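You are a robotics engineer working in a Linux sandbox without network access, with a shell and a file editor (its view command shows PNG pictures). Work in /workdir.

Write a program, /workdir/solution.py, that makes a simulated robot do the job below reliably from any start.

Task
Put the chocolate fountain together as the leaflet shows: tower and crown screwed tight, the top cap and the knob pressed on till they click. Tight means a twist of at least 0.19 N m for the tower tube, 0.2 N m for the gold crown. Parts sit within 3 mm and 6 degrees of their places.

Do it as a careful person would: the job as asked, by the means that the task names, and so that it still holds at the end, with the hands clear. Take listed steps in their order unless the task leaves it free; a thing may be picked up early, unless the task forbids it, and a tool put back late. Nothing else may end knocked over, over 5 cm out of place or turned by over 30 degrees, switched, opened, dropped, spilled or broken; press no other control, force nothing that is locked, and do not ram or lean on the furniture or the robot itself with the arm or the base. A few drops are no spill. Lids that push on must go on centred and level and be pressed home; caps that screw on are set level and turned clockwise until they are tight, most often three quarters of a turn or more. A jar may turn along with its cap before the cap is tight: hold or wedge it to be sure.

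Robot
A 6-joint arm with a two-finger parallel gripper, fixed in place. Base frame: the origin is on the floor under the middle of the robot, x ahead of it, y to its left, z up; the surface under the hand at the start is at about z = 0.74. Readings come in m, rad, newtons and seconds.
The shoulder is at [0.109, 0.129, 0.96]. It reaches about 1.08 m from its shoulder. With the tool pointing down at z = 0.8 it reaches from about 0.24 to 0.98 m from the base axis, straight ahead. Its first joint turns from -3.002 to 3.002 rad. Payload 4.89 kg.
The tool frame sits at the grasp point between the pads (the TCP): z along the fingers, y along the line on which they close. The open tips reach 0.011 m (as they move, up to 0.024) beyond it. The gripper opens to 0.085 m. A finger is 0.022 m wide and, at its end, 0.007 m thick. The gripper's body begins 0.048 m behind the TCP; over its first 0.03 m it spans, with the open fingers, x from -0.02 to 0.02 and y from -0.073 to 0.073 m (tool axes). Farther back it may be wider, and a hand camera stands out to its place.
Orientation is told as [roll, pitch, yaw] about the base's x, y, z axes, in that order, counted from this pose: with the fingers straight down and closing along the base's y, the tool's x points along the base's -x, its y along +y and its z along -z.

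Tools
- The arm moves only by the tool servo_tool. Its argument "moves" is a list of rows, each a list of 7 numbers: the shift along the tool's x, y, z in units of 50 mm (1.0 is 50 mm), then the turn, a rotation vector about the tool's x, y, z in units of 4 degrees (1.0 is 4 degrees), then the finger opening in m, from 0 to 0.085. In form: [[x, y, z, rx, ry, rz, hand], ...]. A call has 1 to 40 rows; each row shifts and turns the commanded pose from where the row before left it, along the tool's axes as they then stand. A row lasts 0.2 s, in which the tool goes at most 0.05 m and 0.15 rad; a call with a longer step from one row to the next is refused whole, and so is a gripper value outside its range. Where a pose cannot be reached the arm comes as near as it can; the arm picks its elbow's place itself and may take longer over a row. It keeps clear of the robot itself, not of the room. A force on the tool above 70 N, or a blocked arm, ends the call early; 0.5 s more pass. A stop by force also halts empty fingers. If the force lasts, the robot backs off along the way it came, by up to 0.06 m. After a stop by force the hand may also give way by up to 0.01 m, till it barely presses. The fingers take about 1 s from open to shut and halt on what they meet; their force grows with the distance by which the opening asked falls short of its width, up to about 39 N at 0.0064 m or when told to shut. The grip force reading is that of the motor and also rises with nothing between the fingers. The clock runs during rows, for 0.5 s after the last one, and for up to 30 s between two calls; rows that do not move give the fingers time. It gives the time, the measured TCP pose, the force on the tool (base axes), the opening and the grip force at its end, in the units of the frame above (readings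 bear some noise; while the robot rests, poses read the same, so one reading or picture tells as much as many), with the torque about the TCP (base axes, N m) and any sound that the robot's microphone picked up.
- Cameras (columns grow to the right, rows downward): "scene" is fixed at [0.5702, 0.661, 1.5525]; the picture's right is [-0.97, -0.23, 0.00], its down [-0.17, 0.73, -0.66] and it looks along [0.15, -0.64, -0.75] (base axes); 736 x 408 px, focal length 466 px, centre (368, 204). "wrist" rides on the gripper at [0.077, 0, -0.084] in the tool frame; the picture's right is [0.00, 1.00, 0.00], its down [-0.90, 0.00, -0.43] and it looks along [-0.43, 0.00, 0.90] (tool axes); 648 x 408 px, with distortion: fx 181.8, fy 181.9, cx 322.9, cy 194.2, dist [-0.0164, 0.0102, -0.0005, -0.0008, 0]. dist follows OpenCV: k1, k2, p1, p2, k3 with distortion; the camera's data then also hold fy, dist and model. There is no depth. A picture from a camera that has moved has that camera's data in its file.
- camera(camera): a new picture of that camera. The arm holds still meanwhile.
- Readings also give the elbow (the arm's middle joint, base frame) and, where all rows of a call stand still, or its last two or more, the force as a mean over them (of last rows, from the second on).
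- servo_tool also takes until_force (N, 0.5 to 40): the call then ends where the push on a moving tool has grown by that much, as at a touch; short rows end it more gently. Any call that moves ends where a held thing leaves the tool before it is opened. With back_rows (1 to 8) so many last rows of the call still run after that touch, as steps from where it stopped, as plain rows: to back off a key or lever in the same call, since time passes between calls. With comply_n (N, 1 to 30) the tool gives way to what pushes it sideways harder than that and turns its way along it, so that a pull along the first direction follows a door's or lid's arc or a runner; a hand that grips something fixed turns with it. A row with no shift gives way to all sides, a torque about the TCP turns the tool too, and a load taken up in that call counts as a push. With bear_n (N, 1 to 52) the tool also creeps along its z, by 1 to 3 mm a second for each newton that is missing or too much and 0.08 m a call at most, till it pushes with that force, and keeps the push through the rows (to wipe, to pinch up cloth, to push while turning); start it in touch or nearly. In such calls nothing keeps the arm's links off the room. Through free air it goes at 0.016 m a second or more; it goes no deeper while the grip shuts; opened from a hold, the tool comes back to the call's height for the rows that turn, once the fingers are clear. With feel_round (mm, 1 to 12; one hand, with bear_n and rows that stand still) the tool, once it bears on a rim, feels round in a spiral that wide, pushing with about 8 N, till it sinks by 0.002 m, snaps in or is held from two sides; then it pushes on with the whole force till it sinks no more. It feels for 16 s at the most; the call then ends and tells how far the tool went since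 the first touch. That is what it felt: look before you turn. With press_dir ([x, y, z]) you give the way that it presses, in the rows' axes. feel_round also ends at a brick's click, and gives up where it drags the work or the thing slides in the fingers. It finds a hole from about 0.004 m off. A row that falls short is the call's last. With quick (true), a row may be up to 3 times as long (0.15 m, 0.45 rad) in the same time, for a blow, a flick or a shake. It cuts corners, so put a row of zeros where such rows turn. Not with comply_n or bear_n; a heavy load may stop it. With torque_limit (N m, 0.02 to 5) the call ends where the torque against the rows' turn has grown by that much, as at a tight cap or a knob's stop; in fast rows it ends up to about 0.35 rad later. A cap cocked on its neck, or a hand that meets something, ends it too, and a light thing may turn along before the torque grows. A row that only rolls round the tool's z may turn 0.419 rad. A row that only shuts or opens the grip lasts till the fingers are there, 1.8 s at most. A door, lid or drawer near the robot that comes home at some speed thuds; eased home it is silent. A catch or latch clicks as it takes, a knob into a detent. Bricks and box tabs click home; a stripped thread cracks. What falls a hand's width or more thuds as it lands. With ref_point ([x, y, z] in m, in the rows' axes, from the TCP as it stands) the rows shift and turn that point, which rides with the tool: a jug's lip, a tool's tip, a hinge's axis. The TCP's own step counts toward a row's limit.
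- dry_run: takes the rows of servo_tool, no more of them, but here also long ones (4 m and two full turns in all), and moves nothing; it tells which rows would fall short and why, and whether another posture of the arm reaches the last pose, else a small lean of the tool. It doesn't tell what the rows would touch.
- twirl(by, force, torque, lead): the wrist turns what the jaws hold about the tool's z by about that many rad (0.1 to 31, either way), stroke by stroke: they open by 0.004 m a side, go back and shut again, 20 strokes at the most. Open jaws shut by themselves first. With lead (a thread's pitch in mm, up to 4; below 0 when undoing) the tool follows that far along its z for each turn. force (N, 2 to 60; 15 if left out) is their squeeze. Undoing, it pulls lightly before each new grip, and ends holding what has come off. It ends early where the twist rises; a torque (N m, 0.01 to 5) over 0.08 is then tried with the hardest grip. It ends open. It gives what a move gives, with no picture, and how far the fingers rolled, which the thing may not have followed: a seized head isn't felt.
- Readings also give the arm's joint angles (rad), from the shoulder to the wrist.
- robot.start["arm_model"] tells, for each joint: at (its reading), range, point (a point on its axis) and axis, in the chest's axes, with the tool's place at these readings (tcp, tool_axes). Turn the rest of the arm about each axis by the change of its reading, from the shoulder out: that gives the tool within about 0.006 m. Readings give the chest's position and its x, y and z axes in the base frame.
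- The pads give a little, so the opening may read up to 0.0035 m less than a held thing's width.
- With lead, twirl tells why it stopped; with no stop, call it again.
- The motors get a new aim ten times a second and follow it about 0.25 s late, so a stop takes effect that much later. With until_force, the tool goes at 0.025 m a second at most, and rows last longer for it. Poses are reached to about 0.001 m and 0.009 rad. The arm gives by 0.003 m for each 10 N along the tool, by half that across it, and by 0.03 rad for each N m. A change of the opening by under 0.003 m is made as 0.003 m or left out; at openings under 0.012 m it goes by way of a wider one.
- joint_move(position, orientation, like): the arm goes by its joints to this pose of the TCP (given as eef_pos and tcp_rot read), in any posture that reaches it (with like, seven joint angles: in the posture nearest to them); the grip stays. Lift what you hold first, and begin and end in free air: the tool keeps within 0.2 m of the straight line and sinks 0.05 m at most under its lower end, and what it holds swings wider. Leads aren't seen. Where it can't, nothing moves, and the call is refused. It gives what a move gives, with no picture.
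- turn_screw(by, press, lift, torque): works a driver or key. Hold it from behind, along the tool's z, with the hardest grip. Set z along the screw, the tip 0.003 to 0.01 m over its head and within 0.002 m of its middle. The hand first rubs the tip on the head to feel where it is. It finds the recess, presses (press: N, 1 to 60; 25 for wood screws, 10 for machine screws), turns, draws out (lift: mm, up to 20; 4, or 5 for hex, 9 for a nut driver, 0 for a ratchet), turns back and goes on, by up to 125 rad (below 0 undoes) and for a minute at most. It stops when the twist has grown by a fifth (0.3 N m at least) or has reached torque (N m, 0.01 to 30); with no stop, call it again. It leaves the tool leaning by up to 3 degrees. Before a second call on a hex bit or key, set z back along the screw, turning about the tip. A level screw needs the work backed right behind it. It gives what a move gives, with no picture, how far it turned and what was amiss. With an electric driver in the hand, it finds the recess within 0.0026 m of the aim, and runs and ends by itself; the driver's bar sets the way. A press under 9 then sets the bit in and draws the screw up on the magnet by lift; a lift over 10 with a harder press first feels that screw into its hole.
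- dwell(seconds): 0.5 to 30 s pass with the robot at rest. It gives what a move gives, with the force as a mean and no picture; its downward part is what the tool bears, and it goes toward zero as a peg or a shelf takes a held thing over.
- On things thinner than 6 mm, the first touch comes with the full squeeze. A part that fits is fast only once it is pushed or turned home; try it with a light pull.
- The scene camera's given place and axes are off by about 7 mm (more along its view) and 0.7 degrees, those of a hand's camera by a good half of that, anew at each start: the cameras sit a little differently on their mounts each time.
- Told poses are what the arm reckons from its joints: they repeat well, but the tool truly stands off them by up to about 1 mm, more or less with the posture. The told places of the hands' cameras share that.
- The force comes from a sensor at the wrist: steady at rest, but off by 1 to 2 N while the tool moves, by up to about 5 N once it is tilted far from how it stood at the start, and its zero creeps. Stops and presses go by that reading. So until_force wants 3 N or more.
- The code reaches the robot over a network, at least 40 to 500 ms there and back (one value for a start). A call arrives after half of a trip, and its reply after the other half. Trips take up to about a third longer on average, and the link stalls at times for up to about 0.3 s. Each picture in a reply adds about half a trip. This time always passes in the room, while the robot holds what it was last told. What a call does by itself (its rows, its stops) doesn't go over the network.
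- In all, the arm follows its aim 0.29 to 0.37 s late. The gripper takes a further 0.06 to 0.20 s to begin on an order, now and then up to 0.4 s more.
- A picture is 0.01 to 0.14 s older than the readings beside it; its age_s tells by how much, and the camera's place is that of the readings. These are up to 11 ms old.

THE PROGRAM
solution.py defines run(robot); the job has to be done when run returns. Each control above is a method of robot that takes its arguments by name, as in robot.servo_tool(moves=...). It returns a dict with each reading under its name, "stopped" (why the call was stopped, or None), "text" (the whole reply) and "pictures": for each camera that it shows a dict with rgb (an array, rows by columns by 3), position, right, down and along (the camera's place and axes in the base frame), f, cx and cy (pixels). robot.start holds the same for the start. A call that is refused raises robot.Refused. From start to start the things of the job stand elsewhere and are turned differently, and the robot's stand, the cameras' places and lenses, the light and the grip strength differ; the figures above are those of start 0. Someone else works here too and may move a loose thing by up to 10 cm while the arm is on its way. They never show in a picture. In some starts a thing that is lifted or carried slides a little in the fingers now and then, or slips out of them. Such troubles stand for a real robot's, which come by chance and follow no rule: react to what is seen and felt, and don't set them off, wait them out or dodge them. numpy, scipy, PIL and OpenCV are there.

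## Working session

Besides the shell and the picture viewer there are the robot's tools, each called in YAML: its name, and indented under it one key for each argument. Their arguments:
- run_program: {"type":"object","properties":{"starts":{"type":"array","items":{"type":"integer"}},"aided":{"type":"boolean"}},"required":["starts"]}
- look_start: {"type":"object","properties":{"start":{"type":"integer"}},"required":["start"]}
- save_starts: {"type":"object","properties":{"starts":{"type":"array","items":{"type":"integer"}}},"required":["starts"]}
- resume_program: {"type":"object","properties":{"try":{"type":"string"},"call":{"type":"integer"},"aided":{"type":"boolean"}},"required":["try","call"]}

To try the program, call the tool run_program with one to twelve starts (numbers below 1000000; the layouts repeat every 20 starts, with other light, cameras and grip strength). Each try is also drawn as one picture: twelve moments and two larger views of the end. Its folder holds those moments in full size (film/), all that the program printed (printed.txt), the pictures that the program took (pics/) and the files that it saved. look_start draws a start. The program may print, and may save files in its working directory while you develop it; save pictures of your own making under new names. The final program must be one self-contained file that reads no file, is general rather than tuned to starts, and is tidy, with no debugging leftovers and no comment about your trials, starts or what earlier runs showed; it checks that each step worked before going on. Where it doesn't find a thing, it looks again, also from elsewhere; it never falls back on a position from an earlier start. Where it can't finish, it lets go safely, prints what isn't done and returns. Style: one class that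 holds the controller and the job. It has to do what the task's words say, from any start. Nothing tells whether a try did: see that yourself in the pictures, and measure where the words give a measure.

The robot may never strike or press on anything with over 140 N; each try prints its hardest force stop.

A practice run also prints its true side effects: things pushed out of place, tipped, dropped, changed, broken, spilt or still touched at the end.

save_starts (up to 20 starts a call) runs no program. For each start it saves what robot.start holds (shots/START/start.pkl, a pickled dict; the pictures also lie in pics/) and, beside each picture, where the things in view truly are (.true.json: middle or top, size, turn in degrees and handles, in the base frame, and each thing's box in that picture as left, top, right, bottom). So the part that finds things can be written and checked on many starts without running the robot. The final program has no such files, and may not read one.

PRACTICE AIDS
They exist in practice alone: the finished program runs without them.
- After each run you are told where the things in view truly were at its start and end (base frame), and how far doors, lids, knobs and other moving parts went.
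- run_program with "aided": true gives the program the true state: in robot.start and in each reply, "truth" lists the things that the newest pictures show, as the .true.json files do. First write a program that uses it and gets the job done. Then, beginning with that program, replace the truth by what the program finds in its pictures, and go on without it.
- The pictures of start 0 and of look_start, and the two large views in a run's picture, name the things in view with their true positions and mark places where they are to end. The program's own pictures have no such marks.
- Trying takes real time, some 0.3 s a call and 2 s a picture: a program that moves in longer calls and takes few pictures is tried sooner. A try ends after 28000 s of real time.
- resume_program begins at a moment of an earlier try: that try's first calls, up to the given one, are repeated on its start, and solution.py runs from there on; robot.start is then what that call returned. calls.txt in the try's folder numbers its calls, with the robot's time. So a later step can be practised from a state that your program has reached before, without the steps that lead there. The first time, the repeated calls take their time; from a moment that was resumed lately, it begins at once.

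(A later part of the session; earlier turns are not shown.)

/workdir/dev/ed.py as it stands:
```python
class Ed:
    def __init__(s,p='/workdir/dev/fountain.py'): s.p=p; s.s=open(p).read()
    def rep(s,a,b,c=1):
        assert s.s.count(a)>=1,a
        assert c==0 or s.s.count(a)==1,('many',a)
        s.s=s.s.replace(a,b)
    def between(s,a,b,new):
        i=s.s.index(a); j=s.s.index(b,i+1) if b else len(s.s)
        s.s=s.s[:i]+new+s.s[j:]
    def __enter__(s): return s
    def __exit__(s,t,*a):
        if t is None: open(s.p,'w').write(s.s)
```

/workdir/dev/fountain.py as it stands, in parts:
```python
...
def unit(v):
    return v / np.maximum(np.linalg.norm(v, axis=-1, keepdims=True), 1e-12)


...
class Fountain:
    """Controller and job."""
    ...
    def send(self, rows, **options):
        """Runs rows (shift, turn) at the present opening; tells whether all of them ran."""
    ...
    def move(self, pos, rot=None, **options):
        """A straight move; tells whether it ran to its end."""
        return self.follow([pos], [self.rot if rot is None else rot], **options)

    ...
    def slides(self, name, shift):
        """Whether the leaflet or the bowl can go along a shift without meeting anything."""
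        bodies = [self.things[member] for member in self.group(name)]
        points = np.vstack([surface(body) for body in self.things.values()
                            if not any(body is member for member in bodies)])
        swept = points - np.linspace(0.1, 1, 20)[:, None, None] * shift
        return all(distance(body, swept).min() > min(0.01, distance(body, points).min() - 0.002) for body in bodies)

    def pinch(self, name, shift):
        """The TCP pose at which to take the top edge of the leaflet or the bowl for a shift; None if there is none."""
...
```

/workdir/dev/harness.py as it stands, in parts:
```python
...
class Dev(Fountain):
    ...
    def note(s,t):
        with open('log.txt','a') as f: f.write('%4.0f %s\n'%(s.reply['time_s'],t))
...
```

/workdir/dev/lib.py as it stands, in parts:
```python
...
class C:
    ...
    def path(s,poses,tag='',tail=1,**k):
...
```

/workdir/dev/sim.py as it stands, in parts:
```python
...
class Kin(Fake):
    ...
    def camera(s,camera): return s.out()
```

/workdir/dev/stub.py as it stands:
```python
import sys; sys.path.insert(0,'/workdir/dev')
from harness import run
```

View /tmp/m.png

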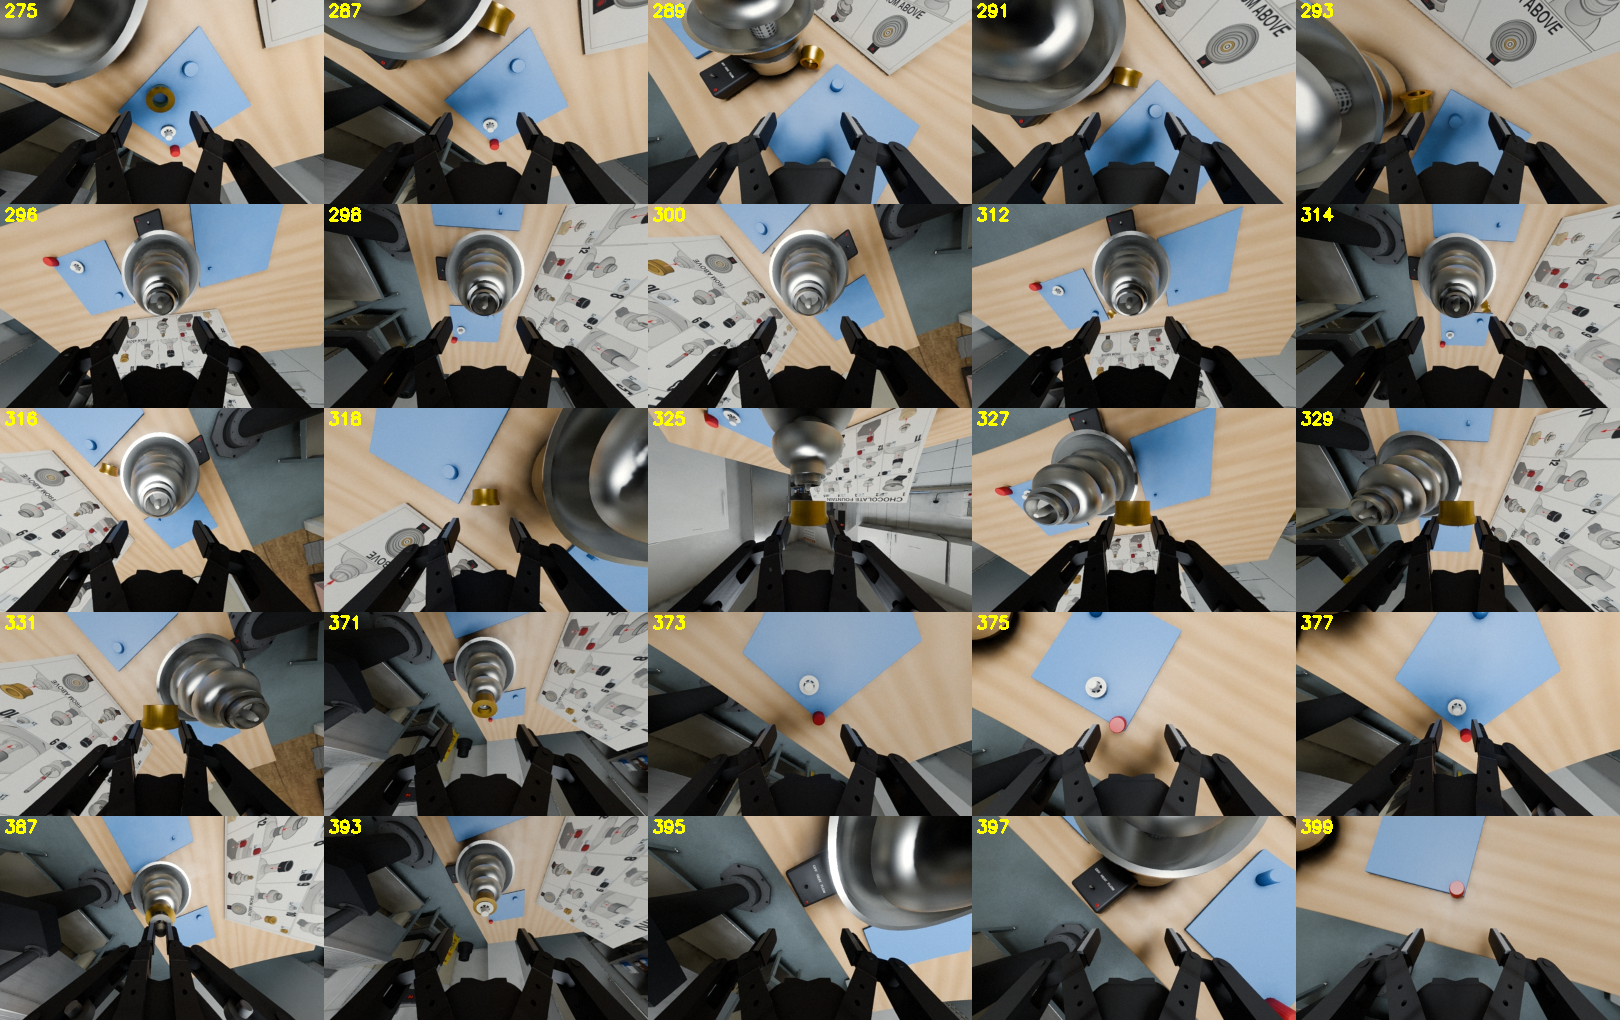

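run_program:
  starts: [324,325,326,327,328,329,330,331]

```text
start 324: the program ran to its end; ended at 882 s after 406 calls; force stops 0; side effects: none; picture: runs/062_start324/film.png
truly, at the start (base frame, m): fountain base middle [0.331, -0.678, 0.789], turned -133.0 degrees; auger middle [0.529, -0.614, 0.837], turned -132.0 degrees; pierced guard ring middle [0.452, -0.562, 0.761], turned -48.0 degrees; large fountain tier middle [0.653, -0.501, 0.763], turned -104.0 degrees; black spacer middle [0.409, -0.497, 0.759], turned -13.0 degrees; middle fountain tier middle [0.146, -0.983, 0.763], turned -77.0 degrees; black spacer middle [0.154, -0.731, 0.758], turned -109.0 degrees; small fountain tier middle [0.49, -0.393, 0.765], turned 164.0 degrees; tower tube middle [0.318, -0.911, 0.763], turned -69.0 degrees; gold crown middle [0.042, -0.832, 0.758], turned -136.0 degrees; white top cap middle [0.197, -0.869, 0.761], turned 123.0 degrees; red knob middle [0.108, -0.808, 0.757], turned -124.0 degrees
truly, at the end (base frame, m): fountain base middle [0.331, -0.678, 0.789], turned -133.0 degrees; large fountain tier middle [0.353, -0.699, 0.863], turned -138.0 degrees; middle fountain tier middle [0.354, -0.698, 0.905], turned -59.0 degrees; small fountain tier middle [0.353, -0.698, 0.947], turned 138.0 degrees; tower tube middle [0.353, -0.698, 0.888], turned 42.0 degrees; gold crown middle [0.353, -0.698, 0.977], turned 97.0 degrees; white top cap middle [0.353, -0.698, 0.997], turned 144.0 degrees; red knob middle [0.26, -0.611, 0.78], turned -107.0 degrees; blue peg board middle [0.187, -0.86, 0.752], turned -135.0 degrees
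The guard slipped out of the fingers.
The middle tier slipped out of the fingers.
The crown slipped out of the fingers.
The cap slipped out of the fingers.

start 325: the program ran to its end; ended at 743 s after 365 calls; force stops 0; side effects: none; picture: runs/062_start325/film.png
truly, at the start (base frame, m): fountain base middle [0.474, -0.615, 0.789], turned -135.0 degrees; auger middle [0.661, -0.563, 0.837], turned -137.0 degrees; pierced guard ring middle [0.612, -0.51, 0.761], turned -137.0 degrees; large fountain tier middle [0.787, -0.432, 0.765], turned -50.0 degrees; black spacer middle [0.51, -0.44, 0.756], turned -84.0 degrees; middle fountain tier middle [0.338, -0.899, 0.764], turned 129.0 degrees; black spacer middle [0.314, -0.646, 0.756], turned 19.0 degrees; small fountain tier middle [0.639, -0.349, 0.765], turned 104.0 degrees; tower tube middle [0.415, -0.788, 0.834], turned -135.0 degrees; gold crown middle [0.364, -0.737, 0.761], turned -135.0 degrees; white top cap middle [0.176, -0.796, 0.757], turned 152.0 degrees; red knob middle [0.258, -0.796, 0.757], turned -168.0 degrees
truly, at the end (base frame, m): fountain base middle [0.474, -0.615, 0.789], turned -135.0 degrees; large fountain tier middle [0.496, -0.637, 0.863], turned -80.0 degrees; middle fountain tier middle [0.495, -0.636, 0.905], turned 143.0 degrees; small fountain tier middle [0.495, -0.637, 0.947], turned 81.0 degrees; gold crown middle [0.495, -0.636, 0.977], turned 53.0 degrees; white top cap middle [0.495, -0.636, 0.997], turned -165.0 degrees; red knob middle [0.405, -0.546, 0.78], turned 146.0 degrees; blue peg board middle [0.329, -0.789, 0.752], turned -135.0 degrees; fountain leaflet middle [0.662, -0.844, 0.873], turned -134.0 degrees; blue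 tier board middle [0.675, -0.468, 0.751], turned -137.0 degrees
The cap slipped out of the fingers.

start 326: the program ran to its end; ended at 649 s after 326 calls; force stops 0; side effects: none; picture: runs/062_start326/film.png
truly, at the start (base frame, m): fountain base middle [0.77, -0.1, 0.789], turned -90.0 degrees; auger middle [0.85, 0.061, 0.837], turned -90.0 degrees; pierced guard ring middle [0.778, 0.061, 0.761], turned -90.0 degrees; large fountain tier middle [0.865, 0.193, 0.765], turned 45.0 degrees; black spacer middle [0.922, 0.036, 0.756], turned -95.0 degrees; middle fountain tier middle [0.807, -0.424, 0.765], turned -92.0 degrees; black spacer middle [0.9, -0.246, 0.756], turned -117.0 degrees; small fountain tier middle [0.703, 0.18, 0.765], turned 37.0 degrees; tower tube middle [0.687, -0.269, 0.767], turned -113.0 degrees; gold crown middle [0.785, -0.248, 0.761], turned 86.0 degrees; white top cap middle [0.718, -0.338, 0.761], turned -91.0 degrees; red knob middle [0.687, -0.412, 0.757], turned -64.0 degrees
truly, at the end (base frame, m): fountain base middle [0.77, -0.1, 0.789], turned -90.0 degrees; large fountain tier middle [0.801, -0.1, 0.863], turned 21.0 degrees; middle fountain tier middle [0.8, -0.1, 0.905], turned -71.0 degrees; small fountain tier middle [0.799, -0.1, 0.947], turned 13.0 degrees; gold crown middle [0.8, -0.1, 0.977], turned -94.0 degrees; white top cap middle [0.8, -0.1, 0.997], turned -75.0 degrees; red knob middle [0.672, -0.1, 0.78], turned 41.0 degrees; blue peg board middle [0.778, -0.334, 0.752], turned -91.0 degrees; blue tier board middle [0.79, 0.136, 0.751], turned -90.0 degrees

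start 327: the program ran to its end; ended at 641 s after 339 calls; force stops 0; side effects: none; picture: runs/062_start327/film.png
truly, at the start (base frame, m): fountain base middle [0.403, -0.615, 0.789], turned -135.0 degrees; auger middle [0.591, -0.544, 0.837], turned -130.0 degrees; pierced guard ring middle [0.536, -0.498, 0.761], turned -130.0 degrees; large fountain tier middle [0.681, -0.433, 0.765], turned 38.0 degrees; black spacer middle [0.429, -0.446, 0.756], turned -140.0 degrees; middle fountain tier middle [0.263, -0.851, 0.765], turned -135.0 degrees; black spacer middle [0.242, -0.642, 0.756], turned 140.0 degrees; small fountain tier middle [0.501, -0.357, 0.764], turned -12.0 degrees; tower tube middle [0.403, -0.761, 0.76], turned 40.0 degrees; gold crown middle [0.293, -0.737, 0.761], turned -135.0 degrees; white top cap middle [0.225, -0.759, 0.761], turned -12.0 degrees; red knob middle [0.141, -0.787, 0.757], turned 70.0 degrees
truly, at the end (base frame, m): fountain base middle [0.403, -0.615, 0.789], turned -135.0 degrees; auger middle [0.424, -0.636, 0.891], turned -135.0 degrees; large fountain tier middle [0.424, -0.637, 0.863], turned 22.0 degrees; middle fountain tier middle [0.424, -0.636, 0.905], turned -121.0 degrees; small fountain tier middle [0.424, -0.637, 0.947], turned -29.0 degrees; gold crown middle [0.424, -0.636, 0.977], turned 45.0 degrees; white top cap middle [0.424, -0.636, 0.997], turned 16.0 degrees; red knob middle [0.334, -0.546, 0.78], turned 84.0 degrees; blue peg board middle [0.258, -0.789, 0.752], turned -135.0 degrees; fountain leaflet middle [0.594, -0.858, 0.873], turned -131.0 degrees; blue tier board middle [0.593, -0.448, 0.751], turned -130.0 degrees

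start 328: the program ran to its end; ended at 634 s after 348 calls; force stops 0; side effects: none; picture: runs/062_start328/film.png
truly, at the start (base frame, m): fountain base middle [0.489, -0.509, 0.789], turned -135.0 degrees; auger middle [0.691, -0.439, 0.837], turned -140.0 degrees; pierced guard ring middle [0.645, -0.384, 0.761], turned -140.0 degrees; large fountain tier middle [0.797, -0.342, 0.765], turned 43.0 degrees; black spacer middle [0.595, -0.333, 0.759], turned 89.0 degrees; middle fountain tier middle [0.301, -0.803, 0.762], turned -46.0 degrees; black spacer middle [0.353, -0.587, 0.759], turned -135.0 degrees; small fountain tier middle [0.681, -0.217, 0.765], turned -22.0 degrees; tower tube middle [0.528, -0.739, 0.759], turned -53.0 degrees; gold crown middle [0.401, -0.635, 0.761], turned -135.0 degrees; white top cap middle [0.298, -0.652, 0.761], turned 176.0 degrees; red knob middle [0.374, -0.73, 0.757], turned -54.0 degrees; blue tier board middle [0.711, -0.345, 0.751], turned -140.0 degrees
truly, at the end (base frame, m): fountain base middle [0.489, -0.509, 0.789], turned -135.0 degrees; auger middle [0.51, -0.53, 0.891], turned -135.0 degrees; large fountain tier middle [0.51, -0.53, 0.863], turned 8.0 degrees; middle fountain tier middle [0.51, -0.53, 0.905], turned -28.0 degrees; small fountain tier middle [0.51, -0.53, 0.947], turned -56.0 degrees; gold crown middle [0.51, -0.53, 0.977], turned 48.0 degrees; white top cap middle [0.51, -0.53, 0.997], turned -154.0 degrees; red knob middle [0.42, -0.439, 0.78], turned -84.0 degrees; blue peg board middle [0.366, -0.687, 0.752], turned -135.0 degrees; fountain leaflet middle [0.689, -0.748, 0.873], turned -135.0 degrees

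start 329: the program ran to its end; ended at 695 s after 348 calls; force stops 0; side effects: none; picture: runs/062_start329/film.png
truly, at the start (base frame, m): fountain base middle [0.449, -0.511, 0.789], turned -134.0 degrees; auger middle [0.609, -0.452, 0.837], turned -135.0 degrees; pierced guard ring middle [0.59, -0.333, 0.761], turned 160.0 degrees; large fountain tier middle [0.76, -0.302, 0.763], turned -53.0 degrees; black spacer middle [0.537, -0.261, 0.758], turned -159.0 degrees; middle fountain tier middle [0.299, -0.745, 0.765], turned -135.0 degrees; black spacer middle [0.147, -0.659, 0.756], turned -147.0 degrees; small fountain tier middle [0.646, -0.205, 0.763], turned -1.0 degrees; tower tube middle [0.407, -0.703, 0.767], turned -123.0 degrees; gold crown middle [0.328, -0.631, 0.761], turned -135.0 degrees; white top cap middle [0.23, -0.663, 0.761], turned 60.0 degrees; red knob middle [0.173, -0.715, 0.755], turned 89.0 degrees; blue tier board middle [0.619, -0.356, 0.751], turned -135.0 degrees; blue peg board middle [0.293, -0.683, 0.752], turned -135.0 degrees; fountain leaflet middle [0.609, -0.752, 0.873], turned -142.0 degrees
truly, at the end (base frame, m): fountain base middle [0.449, -0.511, 0.789], turned -134.0 degrees; large fountain tier middle [0.47, -0.531, 0.863], turned -83.0 degrees; middle fountain tier middle [0.47, -0.532, 0.905], turned -121.0 degrees; small fountain tier middle [0.47, -0.531, 0.947], turned -38.0 degrees; gold crown middle [0.47, -0.531, 0.977], turned 52.0 degrees; white top cap middle [0.47, -0.531, 0.997], turned 84.0 degrees; red knob middle [0.378, -0.443, 0.78], turned 138.0 degrees; blue tier board middle [0.619, -0.356, 0.751], turned -135.0 degrees; fountain leaflet middle [0.609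, -0.752, 0.873], turned -142.0 degrees

start 330: the program ran to its end; ended at 660 s after 346 calls; force stops 0; side effects: none; picture: runs/062_start330/film.png
truly, at the start (base frame, m): fountain base middle [0.62, 0.343, 0.789], turned -43.0 degrees; auger middle [0.6, 0.544, 0.837], turned -43.0 degrees; pierced guard ring middle [0.551, 0.491, 0.761], turned -43.0 degrees; large fountain tier middle [0.447, 0.692, 0.763], turned -100.0 degrees; black spacer middle [0.497, 0.435, 0.759], turned 146.0 degrees; middle fountain tier middle [0.897, 0.211, 0.765], turned -177.0 degrees; black spacer middle [0.724, 0.209, 0.759], turned -45.0 degrees; small fountain tier middle [0.423, 0.508, 0.765], turned 51.0 degrees; tower tube middle [0.823, 0.308, 0.834], turned -45.0 degrees; gold crown middle [0.772, 0.257, 0.761], turned -45.0 degrees; white top cap middle [0.766, 0.144, 0.761], turned -19.0 degrees; red knob middle [0.837, 0.074, 0.753], turned -26.0 degrees
truly, at the end (base frame, m): fountain base middle [0.62, 0.343, 0.789], turned -43.0 degrees; large fountain tier middle [0.64, 0.365, 0.863], turned -128.0 degrees; middle fountain tier middle [0.64, 0.365, 0.905], turned -161.0 degrees; small fountain tier middle [0.64, 0.365, 0.947], turned 30.0 degrees; gold crown middle [0.64, 0.364, 0.977], turned 137.0 degrees; white top cap middle [0.64, 0.364, 0.997], turned -3.0 degrees; red knob middle [0.552, 0.271, 0.78], turned -1.0 degrees; blue tier board middle [0.505, 0.552, 0.751], turned -43.0 degrees
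The large tier slipped out of the fingers.

start 331: the program ran to its end; ended at 1016 s after 499 calls; force stops 2, the hardest at 70 N; side effects: none; picture: runs/062_start331/film.png
truly, at the start (base frame, m): fountain base middle [0.875, -0.253, 0.789], turned 92.0 degrees; auger middle [0.75, -0.427, 0.837], turned 89.0 degrees; pierced guard ring middle [0.873, -0.428, 0.761], turned 71.0 degrees; large fountain tier middle [0.698, -0.606, 0.762], turned -123.0 degrees; black spacer middle [0.692, -0.399, 0.756], turned 172.0 degrees; middle fountain tier middle [0.74, 0.005, 0.765], turned 91.0 degrees; black spacer middle [0.919, 0.049, 0.759], turned 78.0 degrees; small fountain tier middle [0.938, -0.533, 0.764], turned 3.0 degrees; tower tube middle [0.639, -0.113, 0.76], turned 2.0 degrees; gold crown middle [0.806, -0.095, 0.761], turned 84.0 degrees; white top cap middle [0.831, -0.014, 0.761], turned 62.0 degrees; red knob middle [0.83, 0.103, 0.749], turned -35.0 degrees; fountain leaflet middle [0.531, -0.253, 0.873], turned 94.0 degrees; blue peg board middle [0.81, -0.024, 0.752], turned 90.0 degrees
truly, at the end (base frame, m): fountain base middle [0.871, -0.261, 0.789], turned 82.0 degrees; large fountain tier middle [0.841, -0.256, 0.863], turned -110.0 degrees; middle fountain tier middle [0.842, -0.257, 0.905], turned 64.0 degrees; small fountain tier middle [0.842, -0.256, 0.947], turned -8.0 degrees; gold crown middle [0.842, -0.256, 0.977], turned -120.0 degrees; white top cap middle [0.842, -0.256, 0.997], turned 39.0 degrees; red knob middle [0.969, -0.275, 0.78], turned -155.0 degrees; fountain leaflet middle [0.533, -0.252, 0.873], turned 94.0 degrees; blue tier board middle [0.809, -0.504, 0.751], turned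 89.0 degrees
The bowl is not back in its place.
```

View /workdir/runs/062_start331/film.png

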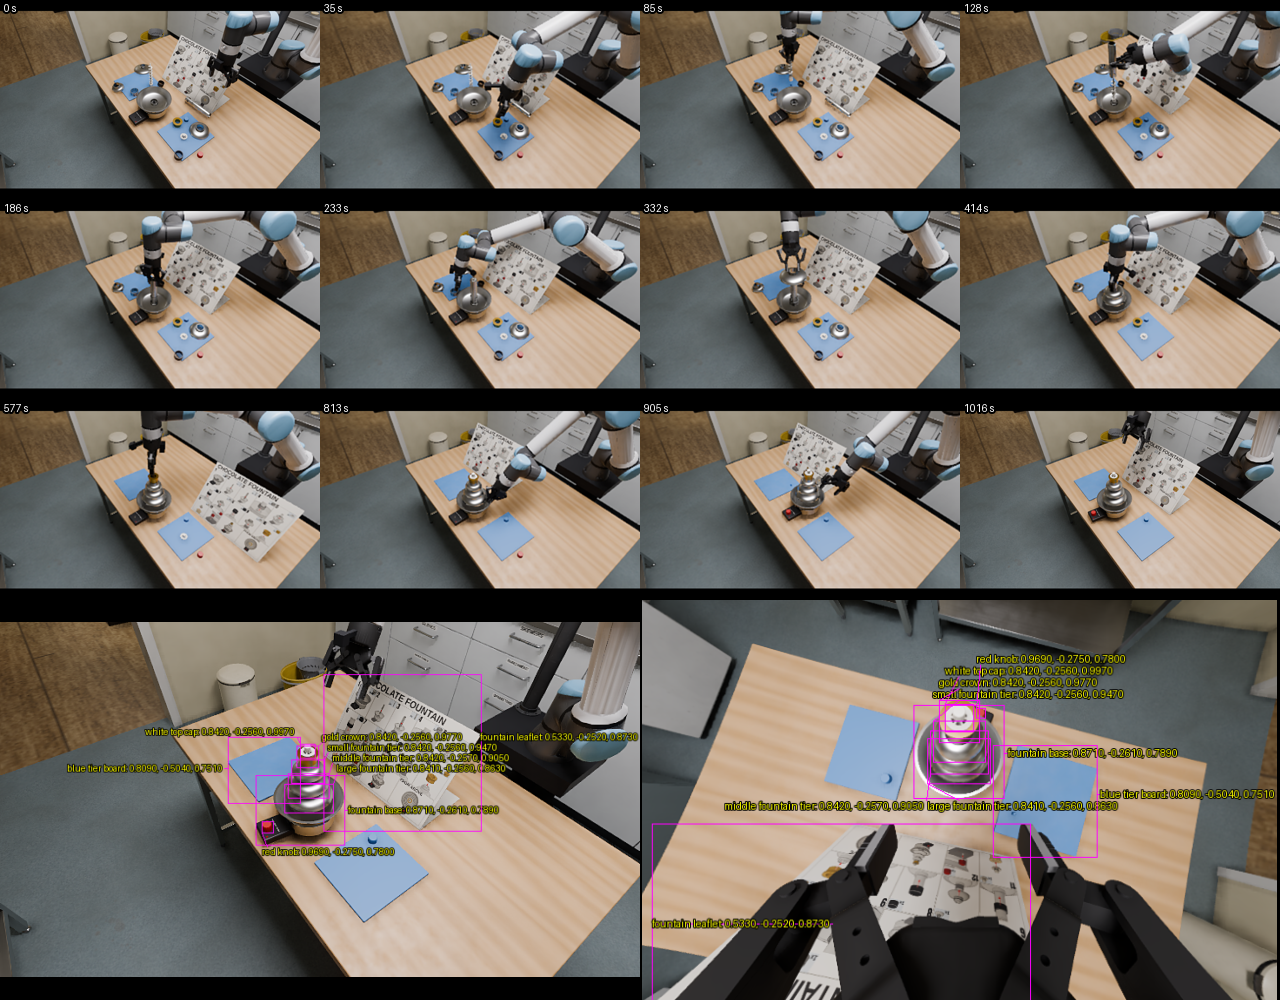

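```bash
cd /workdir && sed -n '/    def group/,/taking and leaving/p' dev/fountain.py; sed -n '/def base_stands/,/def solve_mount/p' dev/fountain.py; tail -75 runs/062_start331/calls.txt | awk '{printf "%s:%s%s ",$1,$2,($4=="camera"?"c":"")}'
```

```text
    def group(self, name):
        """The names of the things that move with the leaflet or the bowl."""
        return BASE + self.done if name == 'bowl' else [name]

    def displace(self, name, shift):
        """Notes a shift of the leaflet or the bowl."""
        for member in self.group(name):
            self.things[member].pos = self.things[member].pos + shift

    def slides(self, name, shift):
        """Whether the leaflet or the bowl can go along a shift without meeting anything."""
        bodies = [self.things[member] for member in self.group(name)]
        points = np.vstack([surface(body) for body in self.things.values()
                            if not any(body is member for member in bodies)])
        swept = points - np.linspace(0.1, 1, 20)[:, None, None] * shift
        return all(distance(body, swept).min() > min(0.01, distance(body, points).min() - 0.002) for body in bodies)

    def pinch(self, name, shift):
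        """The TCP pose at which to take the top edge of the leaflet or the bowl for a shift; None if there is none."""
        body = self.things[name]
        frames = np.repeat(body.rot @ (SIDES if name == 'bowl' else SIDES[:1]), 2, 0)
        pos = body.pos + frames @ EDGES[name]
        rot = frames @ about('y', 28 * DEG) @ about('z', np.resize([90, -90], len(frames)) * DEG) @ DOWNWARD
        path, gaps = np.array([pos - STANDOFF * rot[..., 2], pos]), 1.0
        for share in (0, 0.5, 1):
            self.displace(name, share * shift)
            gaps = np.minimum(gaps, self.room(path + share * shift, rot, hand_balls(NIP), [name]).min(0))
            self.displace(name, -share * shift)
        cost = self.strain(self.inverse(pos, rot), gaps, 0.015) + np.abs(rot[..., 0] @ unit(shift))
        best = np.where(gaps > 0.003, cost, np.inf).argmin()
        return (pos[best], rot[best]) if gaps[best] > 0.003 else None

    def tow(self, name, goal):
        """Slides the leaflet or the bowl over the table to a place; tells whether it got there."""
        measure = self.follow_base if name == 'bowl' else self.follow_leaflet
        for _ in range(3):
            measure()
            shift = (goal - self.things[name].pos) * [1, 1, 0]
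            if np.linalg.norm(shift) < 0.012:
                return True
            pose = self.slides(name, shift) and self.pinch(name, shift)
            if not pose or not self.travel(self.inverse(pose[0] - STANDOFF * pose[1][:, 2], pose[1]), NIP):
                break
            if self.move(*pose, until_force=5):
                self.grip(0)
                if 0.0015 < self.width < 0.012:
                    for place in np.linspace(pose[0], pose[0] + shift, 2 + int(np.linalg.norm(shift) / 0.04))[1:]:
                        if not self.move(place, step=0.005) or np.linalg.norm(self.force) > 35:
                            break
                    self.displace(name, (self.pos - pose[0]) * [1, 1, 0])
            self.note('TOW %s by %s of %s w %.4f F %s' % (name, (self.pos - pose[0]).round(3), shift.round(3), self.width, self.force))
            self.grip(NIP)
            self.move(self.pos - STANDOFF * self.rot[:, 2], step=0.02)
        return False

    def helps(self, name, goals):
        """Whether a part could be put on with the leaflet or the bowl at other places."""
        shifts = {other: goal - self.things[other].pos for other, goal in goals.items()}
        possible = True
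        for other, shift in shifts.items():
            possible = possible and (shift[2] > 1 or self.slides(other, shift) and self.pinch(other, shift))
            self.displace(other, shift)
        possible = possible and self.options(name)
        for other, shift in shifts.items():
            self.displace(other, -shift)
        return bool(possible)

    def make_room(self, name):
        """Slides the leaflet aside, or draws the base nearer, if that brings a part and its place within reach."""
        leaflet, toward = self.things['leaflet'], unit((self.shoulder - self.homes['bowl']) * [1, 1, 0])
        asides = [{'leaflet': self.homes['leaflet'] + leaflet.rot @ [x, way * y, 0]}
                  for y in (0, 0.12, 0.22, 0.32) for x in (0, -0.05) for way in (1, -1)]
        for nearer in [{}] + [{'bowl': self.homes['bowl'] + way * toward} for way in (0.04, 0.08, 0.11)]:
            if self.helps(name, {'leaflet': leaflet.pos + 2 * UP, **nearer}):
                for goals in ({**aside, **nearer} for aside in [{}] + asides):
                    if self.helps(name, goals):
                        return all(self.tow(other, goal) for other, goal in goals.items())
        return False

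    def put_back(self):
        """Returns the base and the leaflet to where they stood."""
        for name, home in reversed(self.homes.items()):
            if np.linalg.norm(home - self.things[name].pos) > 0.02 and not self.tow(name, home):
                print(f'The {name} is not back in its place.')

    # ------------------------------------------------------------------ taking and leaving
    def base_stands(self, seen):
        """Whether a picture leaves no doubt that the bowl is still where it was."""
        bowl, (seen,) = self.things['bowl'], self.without([seen], [self.in_hand()])
        fitted = self.fit(bowl, [seen], STANDING)
        shown = self.project(seen, self.outline(bowl, seen)[0])[1].sum()
        self.note('bowl %.2f n %d moved %s' % (fitted.score, shown, ((fitted.pos - bowl.pos) / MM).round(1)))
        return shown < 60 or fitted.score > 0.2 and np.linalg.norm((fitted.pos - bowl.pos)[:2]) < 0.003

    def follow_base(self):
        """Measures the base again, from further sides if need be; what is on it goes along."""
        old, spread = self.things['bowl'].pos.copy(), [0.02, 0.02, 1e-4, 1e-4, 1e-4, 1e-4]
        for turns in (((0, 0), (-70, 0), (70, 0)), ((0, 35), (-120, 0), (120, 0))):
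            views = self.circle_bowl(turns)
            bowl = self.best_upright('bowl', views, self.grid(old, (0.13, 0.13), 0.003), 0.0, 1, spread)
            self.note('FOLLOW BASE %.2f %s' % (bowl.score, ((bowl.pos - old) / MM).round(1)))
            if bowl.score > 0.35:
                self.displace('bowl', (bowl.pos - old) * [1, 1, 0])
                if np.linalg.norm(bowl.pos - old) > 0.005:
                    self.things['control box'] = self.spot_box(views)
                if PARTS.keys() - self.done == {'knob'}:
                    self.find_pin()
                return
        raise Unfinished('the base is no longer where it stood')

    def follow_leaflet(self):
        """Measures the leaflet again."""
        leaflet, views = self.things['leaflet'], []
        for side in (-0.1, 0.1):
            views += filter(None, [self.peer(leaflet.pos + leaflet.rot @ [0.09, side, 0.17], 0.3, skip=self.things)])
        fitted = self.fit_leaflet(views) if views else leaflet
        self.note('FOLLOW LEAFLET %.2f %s' % (self.score(fitted, views), ((fitted.pos - leaflet.pos) / MM).round(1)))
        if self.score(fitted, views) > 0.35 and np.linalg.norm(middle(fitted) - middle(leaflet)) > 0.012:
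            self.things['leaflet'] = fitted

    def find_pin(self):
        """Measures how the base is turned by the pin that takes the knob."""
        box, views = self.things['control box'], []
        self.tag = 'box'
        for _ in range(2):
            views += filter(None, [self.peer(self.seat('knob'), 0.16, views, skip=['control box'])])
        yaws = heading(box.rot) + np.arange(-10, 10, 0.25) * DEG
        places = box.pos + np.vstack([about('z', yaws) @ [off - KNOB_OFFSET, 0, 0.032] for off in (-MM, 0, MM)])
        pin = self.best_upright('pin', views, places, 0.0, 0, [0.002, 0.002, 0.001, 1e-4, 1e-4, 1e-4], 1)
        self.note('pin %.2f %s' % (pin.score, ((pin.pos - self.seat('knob')) @ box.rot / MM).round(1)))
        if pin.score > 0.35:
            box.rot = about('z', np.arctan2(*(box.pos - pin.pos)[1::-1]))

    def solve_mount(self, views):
425:863.7 426:868.9 427:869.1c 428:870.1 429:872.4 430:874.5 431:875.4 432:877.8 433:878.7 434:881.0 435:883.2 436:884.7 437:887.6 438:887.7c 439:891.5 440:891.6c 441:895.0 442:895.1c 443:900.5 444:900.6c 445:904.5 446:906.5 447:909.1 448:910.7 449:912.2 450:913.4 451:914.9 452:920.0 453:920.1c 454:923.5 455:923.6c 456:928.9 457:929.0c 458:932.9 459:934.7 460:937.4 461:939.0 462:940.8 463:942.1 464:943.7 465:948.8 466:948.9c 467:952.3 468:952.4c 469:957.6 470:957.7c 471:961.7 472:963.8 473:966.5 474:968.1 475:970.4 476:972.9 477:974.7 478:976.2 479:978.7 480:978.9c 481:980.9 482:981.0c 483:986.4 484:989.1 485:990.6 486:993.2 487:995.7 488:998.3 489:1000.8 490:1003.3 491:1005.9 492:1007.2 493:1008.8 494:1010.6 495:1010.7c 496:1012.5 497:1012.7c 498:1016.0 499:1016.1c 
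```

```bash
cd /workdir && cat > solution.py <<'E'
def run(robot):
    keep=('eef_pos','tcp_rot','contact_force','torque','gripper_width','joint angles','stopped','heard','hardest','stops')
    print('\n'.join(l[:260] for l in robot.start['text'].split('\n') if l.startswith(keep)))
    robot.camera(camera='scene')
E
sed -n '372,424p' runs/062_start331/calls.txt | awk '{printf "%s:%s%s ",$1,$2,($4=="camera"?"c":"")}'
```

```text
372:743.4 373:745.9 374:748.4 375:751.0 376:754.4 377:756.9 378:759.4 379:761.9 380:764.5 381:767.0 382:769.5 383:772.1 384:774.6 385:777.2 386:778.5 387:780.0 388:781.8 389:782.0c 390:783.8 391:783.9c 392:787.9 393:788.1c 394:791.4 395:791.5c 396:796.6 397:796.7c 398:801.0 399:801.2c 400:804.2 401:804.3c 402:809.0 403:811.7 404:813.2 405:815.4 406:817.7 407:819.8 408:822.1 409:823.6 410:828.7 411:828.9c 412:832.2 413:832.3c 414:837.5 415:837.6c 416:842.2 417:842.4c 418:845.1 419:845.2c 420:857.5 421:857.7c 422:859.0 423:860.7 424:862.2 
```

resume_program:
  try: "062_start331"
  call: 449

```text
start 331: the program ran to its end; ended at 912 s after 1 calls; force stops 1, the hardest at 70 N; side effects: fo base is still touched; picture: runs/063_start331/film.png
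truly, at the start (base frame, m): fountain base middle [0.875, -0.253, 0.789], turned 92.0 degrees; auger middle [0.75, -0.427, 0.837], turned 89.0 degrees; pierced guard ring middle [0.873, -0.428, 0.761], turned 71.0 degrees; large fountain tier middle [0.698, -0.606, 0.762], turned -123.0 degrees; black spacer middle [0.692, -0.399, 0.756], turned 172.0 degrees; middle fountain tier middle [0.74, 0.005, 0.765], turned 91.0 degrees; black spacer middle [0.919, 0.049, 0.759], turned 78.0 degrees; small fountain tier middle [0.938, -0.533, 0.764], turned 3.0 degrees; tower tube middle [0.639, -0.113, 0.76], turned 2.0 degrees; gold crown middle [0.806, -0.095, 0.761], turned 84.0 degrees; white top cap middle [0.831, -0.014, 0.761], turned 62.0 degrees; red knob middle [0.83, 0.103, 0.749], turned -35.0 degrees; fountain leaflet middle [0.531, -0.253, 0.873], turned 94.0 degrees; blue peg board middle [0.81, -0.024, 0.752], turned 90.0 degrees
truly, at the end (base frame, m): fountain base middle [0.805, -0.236, 0.789], turned 85.0 degrees; pierced guard ring middle [0.776, -0.234, 0.815], turned 66.0 degrees; large fountain tier middle [0.775, -0.234, 0.863], turned -107.0 degrees; black spacer middle [0.775, -0.233, 0.933], turned -76.0 degrees; middle fountain tier middle [0.775, -0.234, 0.905], turned 68.0 degrees; small fountain tier middle [0.775, -0.234, 0.947], turned -4.0 degrees; gold crown middle [0.775, -0.234, 0.977], turned -116.0 degrees; white top cap middle [0.775, -0.234, 0.997], turned 43.0 degrees; red knob middle [0.903, -0.244, 0.78], turned -152.0 degrees; blue peg board middle [0.81, -0.024, 0.752], turned 90.0 degrees; fountain leaflet middle [0.546, -0.471, 0.873], turned 95.0 degrees; blue tier board middle [0.809, -0.504, 0.751], turned 89.0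 degrees
eef_pos: [0.7083, -0.1763, 0.8339]
tcp_rot: [-0.44, 0.009, 0.951]
contact_force: [2.4, -0.8, -0.6]
torque: [0.22, 0.59, 0.39]
gripper_width: 0.0036
joint angles: [-0.435, 0.565, 0.0, 1.909, 2.906, 1.658, -1.407]
stops so far: 1, the hardest at 70 N
stopped in row 5: the force on the tool passed its limit at 70 N (the readings are from after the stop); the commanded pose is now the measured one
```

```bash
cd /workdir && grep -h "TOW bowl" runs/05[13]*/log.txt | cut -c1-130; cat > solution.py <<'E'
import sys; sys.path.insert(0,'/workdir/dev')
from fountain import *
def run(robot):
    F=Fountain(robot); F.opening=0
    d=unit(np.array([0.845,-0.254,0])-[0.775,-0.234,0]); p0=F.pos.copy()
    print(F.pos,F.force,F.torque,F.width)
    for k in range(1,13):
        F.send(np.r_[d*0.003@F.rot,0,0,0][None])
        T=[t for t in robot.camera(camera='scene').get('truth',[]) if t['name']=='fountain base']
        print(((F.pos-p0)*1e3).round(1),F.force,F.torque,F.width,T and (np.round(T[0]['centre'],4).tolist(),T[0]['tilt']))
        if np.linalg.norm(F.force)>55: break
E
```

```text
 765 TOW bowl by [-0.077  0.024 -0.001] of [-0.076  0.025  0.   ] w 0.0065 F [14.6 -4.1  0.1]
 846 TOW bowl by [ 0.01  -0.004 -0.002] of [ 0.074 -0.025  0.   ] w 0.0065 F [11.7 -2.8  0.5]
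 877 TOW bowl by [ 0.019 -0.008 -0.002] of [ 0.064 -0.022  0.   ] w 0.0036 F [12.1 -1.2  0.1]
 911 TOW bowl by [ 0.011 -0.006 -0.002] of [ 0.044 -0.021  0.   ] w 0.0036 F [15.9 -5.6 -0.3]
 962 TOW bowl by [-0.075  0.027  0.001] of [-0.076  0.025  0.   ] w 0.0047 F [17.1 -8.1  2.2]
 996 TOW bowl by [-0.016 -0.005 -0.001] of [-0.02  -0.008  0.   ] w 0.0040 F [14.   4.9 -2.2]
1163 TOW bowl by [ 0.074 -0.031 -0.002] of [ 0.073 -0.03   0.   ] w 0.0040 F [-10.7   6.4  -4.9]
 759 TOW bowl by [-0.076  0.025 -0.001] of [-0.076  0.025  0.   ] w 0.0063 F [14.2 -4.6 -0.4]
 842 TOW bowl by [ 0.079 -0.025 -0.002] of [ 0.075 -0.026  0.   ] w 0.0040 F [-6.5  2.2 -8.8]
```

resume_program:
  try: "062_start331"
  call: 448
  aided: true

```text
start 331: the program ran to its end; ended at 924 s after 24 calls; force stops 0; side effects: fo base is still touched; picture: runs/064_start331/film.png
truly, at the start (base frame, m): fountain base middle [0.875, -0.253, 0.789], turned 92.0 degrees; auger middle [0.75, -0.427, 0.837], turned 89.0 degrees; pierced guard ring middle [0.873, -0.428, 0.761], turned 71.0 degrees; large fountain tier middle [0.698, -0.606, 0.762], turned -123.0 degrees; black spacer middle [0.692, -0.399, 0.756], turned 172.0 degrees; middle fountain tier middle [0.74, 0.005, 0.765], turned 91.0 degrees; black spacer middle [0.919, 0.049, 0.759], turned 78.0 degrees; small fountain tier middle [0.938, -0.533, 0.764], turned 3.0 degrees; tower tube middle [0.639, -0.113, 0.76], turned 2.0 degrees; gold crown middle [0.806, -0.095, 0.761], turned 84.0 degrees; white top cap middle [0.831, -0.014, 0.761], turned 62.0 degrees; red knob middle [0.83, 0.103, 0.749], turned -35.0 degrees; fountain leaflet middle [0.531, -0.253, 0.873], turned 94.0 degrees; blue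 peg board middle [0.81, -0.024, 0.752], turned 90.0 degrees
truly, at the end (base frame, m): fountain base middle [0.822, -0.251, 0.789], turned 82.0 degrees; pierced guard ring middle [0.793, -0.246, 0.815], turned 63.0 degrees; large fountain tier middle [0.792, -0.246, 0.863], turned -110.0 degrees; black spacer middle [0.792, -0.246, 0.933], turned -79.0 degrees; middle fountain tier middle [0.793, -0.247, 0.905], turned 65.0 degrees; black spacer middle [0.792, -0.247, 0.891], turned 53.0 degrees; small fountain tier middle [0.793, -0.247, 0.947], turned -8.0 degrees; gold crown middle [0.793, -0.247, 0.977], turned -120.0 degrees; white top cap middle [0.793, -0.247, 0.997], turned 40.0 degrees; red knob middle [0.92, -0.264, 0.78], turned -155.0 degrees; blue peg board middle [0.81, -0.024, 0.752], turned 90.0 degrees; fountain leaflet middle [0.546, -0.471, 0.873], turned 95.0 degrees; blue tier board middle [0.809, -0.504, 0.751], turned 89.0 degrees
[ 0.7001 -0.1779  0.8344] [ 1.1 -0.9 -0.3] [0.36 0.94 0.7 ] 0.0059
[0.1 0.  0. ] [-7.3  0.8  2. ] [0.41 0.98 0.68] 0.0059 ([0.8, -0.232, 0.789], 0)
[ 2.4  0.9 -0.5] [-13.2   7.8   3.4] [0.26 1.01 0.65] 0.0052 ([0.801, -0.233, 0.789], 0)
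[ 5.4  1.4 -0.6] [-8.3 10.2 -0.5] [0.23 1.07 0.63] 0.0049 ([0.803, -0.235, 0.789], 0)
[ 8.4  1.9 -0.9] [-8.5 13.9  0.3] [0.39 0.96 0.58] 0.0043 ([0.804, -0.237, 0.789], 0)
[10.6  0.8 -0.7] [-10.9  14.1   1.1] [0.61 0.91 0.47] 0.004 ([0.806, -0.239, 0.789], 0)
[13.  -0.4 -1.3] [-12.3  13.4   0. ] [0.62 0.83 0.3 ] 0.004 ([0.808, -0.241, 0.789], 0)
[15.4 -1.8 -1.9] [-13.3  11.   -0.9] [0.6  0.73 0.2 ] 0.004 ([0.809, -0.243, 0.789], 0)
[18.2 -3.1 -2.1] [-14.3   9.5  -0.6] [0.56 0.75 0.07] 0.004 ([0.812, -0.245, 0.789], 0)
[22.2 -5.4 -2.8] [-10.7   7.1  -1.5] [0.57 0.78 0.05] 0.004 ([0.815, -0.247, 0.789], 0)
[24.6 -6.1 -2.7] [-13.4   6.9  -3.1] [ 0.64  0.71 -0.08] 0.004 ([0.817, -0.248, 0.789], 0)
[28.  -7.8 -2.9] [-8.7  5.  -4.9] [ 0.71  0.7  -0.07] 0.004 ([0.82, -0.25, 0.789], 0)
[29.8 -8.3 -3.2] [-11.6   5.9  -3.4] [ 0.64  0.68 -0.11] 0.004 ([0.822, -0.251, 0.789], 0)
```

```bash
cd /workdir && cat > solution.py <<'E'
import sys; sys.path.insert(0,'/workdir/dev')
from fountain import *
def run(robot):
    F=Fountain(robot); F.opening=0
    shift=np.array([0.845,-0.254,0])-[0.77,-0.23,0]; p0=F.pos.copy(); r0=F.rot.copy()
    for way in (1,0,1):
      for k in range(8):
        ok=F.move(p0+way*shift,r0,step=0.002,until_force=25)
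        print(way,ok,((F.pos-p0)*1e3).round(1),F.force,F.torque,F.width,(F.reply['stopped'] or '')[:50])
        if ok: break
      T=[t for t in robot.camera(camera='scene').get('truth',[]) if t['name']=='fountain base']; print(T and T[0]['centre'])
E
```

```text
(no output)
```

resume_program:
  try: "062_start331"
  call: 448
  aided: true

```text
start 331: the program ran to its end; ended at 949 s after 20 calls; force stops 0; side effects: fo base is still touched; picture: runs/065_start331/film.png
truly, at the start (base frame, m): fountain base middle [0.875, -0.253, 0.789], turned 92.0 degrees; auger middle [0.75, -0.427, 0.837], turned 89.0 degrees; pierced guard ring middle [0.873, -0.428, 0.761], turned 71.0 degrees; large fountain tier middle [0.698, -0.606, 0.762], turned -123.0 degrees; black spacer middle [0.692, -0.399, 0.756], turned 172.0 degrees; middle fountain tier middle [0.74, 0.005, 0.765], turned 91.0 degrees; black spacer middle [0.919, 0.049, 0.759], turned 78.0 degrees; small fountain tier middle [0.938, -0.533, 0.764], turned 3.0 degrees; tower tube middle [0.639, -0.113, 0.76], turned 2.0 degrees; gold crown middle [0.806, -0.095, 0.761], turned 84.0 degrees; white top cap middle [0.831, -0.014, 0.761], turned 62.0 degrees; red knob middle [0.83, 0.103, 0.749], turned -35.0 degrees; fountain leaflet middle [0.531, -0.253, 0.873], turned 94.0 degrees; blue peg board middle [0.81, -0.024, 0.752], turned 90.0 degrees
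truly, at the end (base frame, m): fountain base middle [0.832, -0.25, 0.789], turned 84.0 degrees; pierced guard ring middle [0.804, -0.247, 0.815], turned 65.0 degrees; large fountain tier middle [0.802, -0.246, 0.863], turned -109.0 degrees; black spacer middle [0.802, -0.246, 0.933], turned -77.0 degrees; middle fountain tier middle [0.803, -0.247, 0.905], turned 66.0 degrees; small fountain tier middle [0.803, -0.247, 0.947], turned -6.0 degrees; gold crown middle [0.803, -0.247, 0.977], turned -118.0 degrees; white top cap middle [0.803, -0.247, 0.997], turned 41.0 degrees; red knob middle [0.93, -0.261, 0.78], turned -153.0 degrees; blue peg board middle [0.81, -0.024, 0.752], turned 90.0 degrees; blue tier board middle [0.809, -0.504, 0.751], turned 89.0 degrees; fountain leaflet middle [0.546, -0.471, 0.873], turned 95.0 degrees
1 False [ 2.7  0.5 -0.4] [ 6.3  1.6 -0.5] [0.3  0.59 0.74] 0.0043 stopped in row 5: the force on the tool changed by
1 False [ 6.8  2.2 -0.5] [ 2.6  0.6 -0.5] [0.16 0.08 0.22] 0.0036 stopped in row 7: the force on the tool changed by
1 False [ 9.4  2.  -0.5] [ 4.8  1.  -0.3] [ 0.12  0.19 -0.03] 0.0036 stopped in row 6: the force on the tool changed by
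1 False [11.9  1.1 -0.6] [ 5.9  0.5 -0.6] [ 0.12  0.09 -0.02] 0.0036 stopped in row 6: the force on the tool changed by
1 False [15.7 -0.6 -1.1] [ 4.1  1.1 -0.6] [0.27 0.25 0.01] 0.0036 stopped in row 7: the force on the tool changed by
1 False [19.  -1.8 -1.3] [ 8.8 -1.1 -0.6] [ 0.21  0.29 -0.02] 0.0036 stopped in row 6: the force on the tool changed by
1 False [21.8 -2.9 -1.6] [ 8.3 -0.8 -0.5] [0.18 0.35 0.03] 0.0036 stopped in row 7: the force on the tool changed by
1 False [24.3 -4.1 -2. ] [ 8.8 -1.1 -0.5] [ 0.27  0.42 -0.03] 0.0036 stopped in row 7: the force on the tool changed by
[0.819, -0.243, 0.789]
0 True [ 0.8 -1.7 -2.5] [13.5 -2.6 -3.7] [0.44 0.83 0.7 ] 0.0049 
[0.801, -0.234, 0.791]
1 False [11.9 -3.1 -2.1] [ 4.6 -1.8 -0.5] [0.31 0.51 0.09] 0.0036 stopped in row 11: the force on the tool changed b
1 False [14.4 -2.7 -2.2] [-0.9  0.2 -0.1] [0.28 0.27 0.  ] 0.0036 stopped in row 7: the force on the tool changed by
1 False [15.7 -2.6 -2.1] [ 3.1  1.5 -0.5] [ 0.25  0.35 -0.02] 0.0036 stopped in row 6: the force on the tool changed by
1 False [17.8 -3.3 -2.7] [ 5.5 -0.8 -0.6] [ 0.39  0.45 -0.05] 0.0036 stopped in row 7: the force on the tool changed by
1 False [21.  -4.4 -2.9] [ 8.6 -3.4 -0.8] [0.05 0.09 0.  ] 0.0036 stopped in row 7: the force on the tool changed by
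1 False [30.5 -6.8 -2.9] [10.4 -4.  -0.9] [ 0.12  0.01 -0.03] 0.0036 stopped in row 10: the force on the tool changed b
1 False [37.4 -9.7 -3. ] [ 6.2 -0.4 -0.8] [ 0.22  0.25 -0.03] 0.0036 stopped in row 10: the force on the tool changed b
1 False [ 38.6 -10.3  -2.9] [ 1.6 -1.  -0.8] [ 0.15  0.24 -0.1 ] 0.0036 stopped in row 7: the force on the tool changed by
[0.832, -0.25, 0.789]
```

```bash
cd /workdir && PYTHONPATH=dev python3 - <<'E'
from ed import Ed
with Ed() as e:
    e.rep('''        """Slides the leaflet or the bowl over the table to a place; tells whether it got there."""
        measure = self.follow_base if name == 'bowl' else self.follow_leaflet
        for _ in range(3):
''','''        """Slides the leaflet or the bowl over the table to a place; tells whether it got there.

        The heavy base is inched along, so that the force on its rim stays low.
        """
        measure, leg = (self.follow_base, 0.003) if name == 'bowl' else (self.follow_leaflet, 0.04)
        for tries_left in (3, 2, 1, 0):
''')
    e.rep("pose = self.slides(name, shift) and self.pinch(name, shift)\n            if not pose or","pose = tries_left and self.slides(name, shift) and self.pinch(name, shift)\n            if not pose or")
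    e.rep("2 + int(np.linalg.norm(shift) / 0.04))[1:]","2 + int(np.linalg.norm(shift) / leg))[1:]")
    e.rep("""                        if not self.move(place, step=0.005) or np.linalg.norm(self.force) > 35:
""","""                        if name == 'bowl': self.note('leg %.0f' % np.linalg.norm(self.force))
                        if not self.move(place, step=0.005) or np.linalg.norm(self.force) > 35:
""")
E
cp dev/stub.py solution.py
```

```text
(no output)
```

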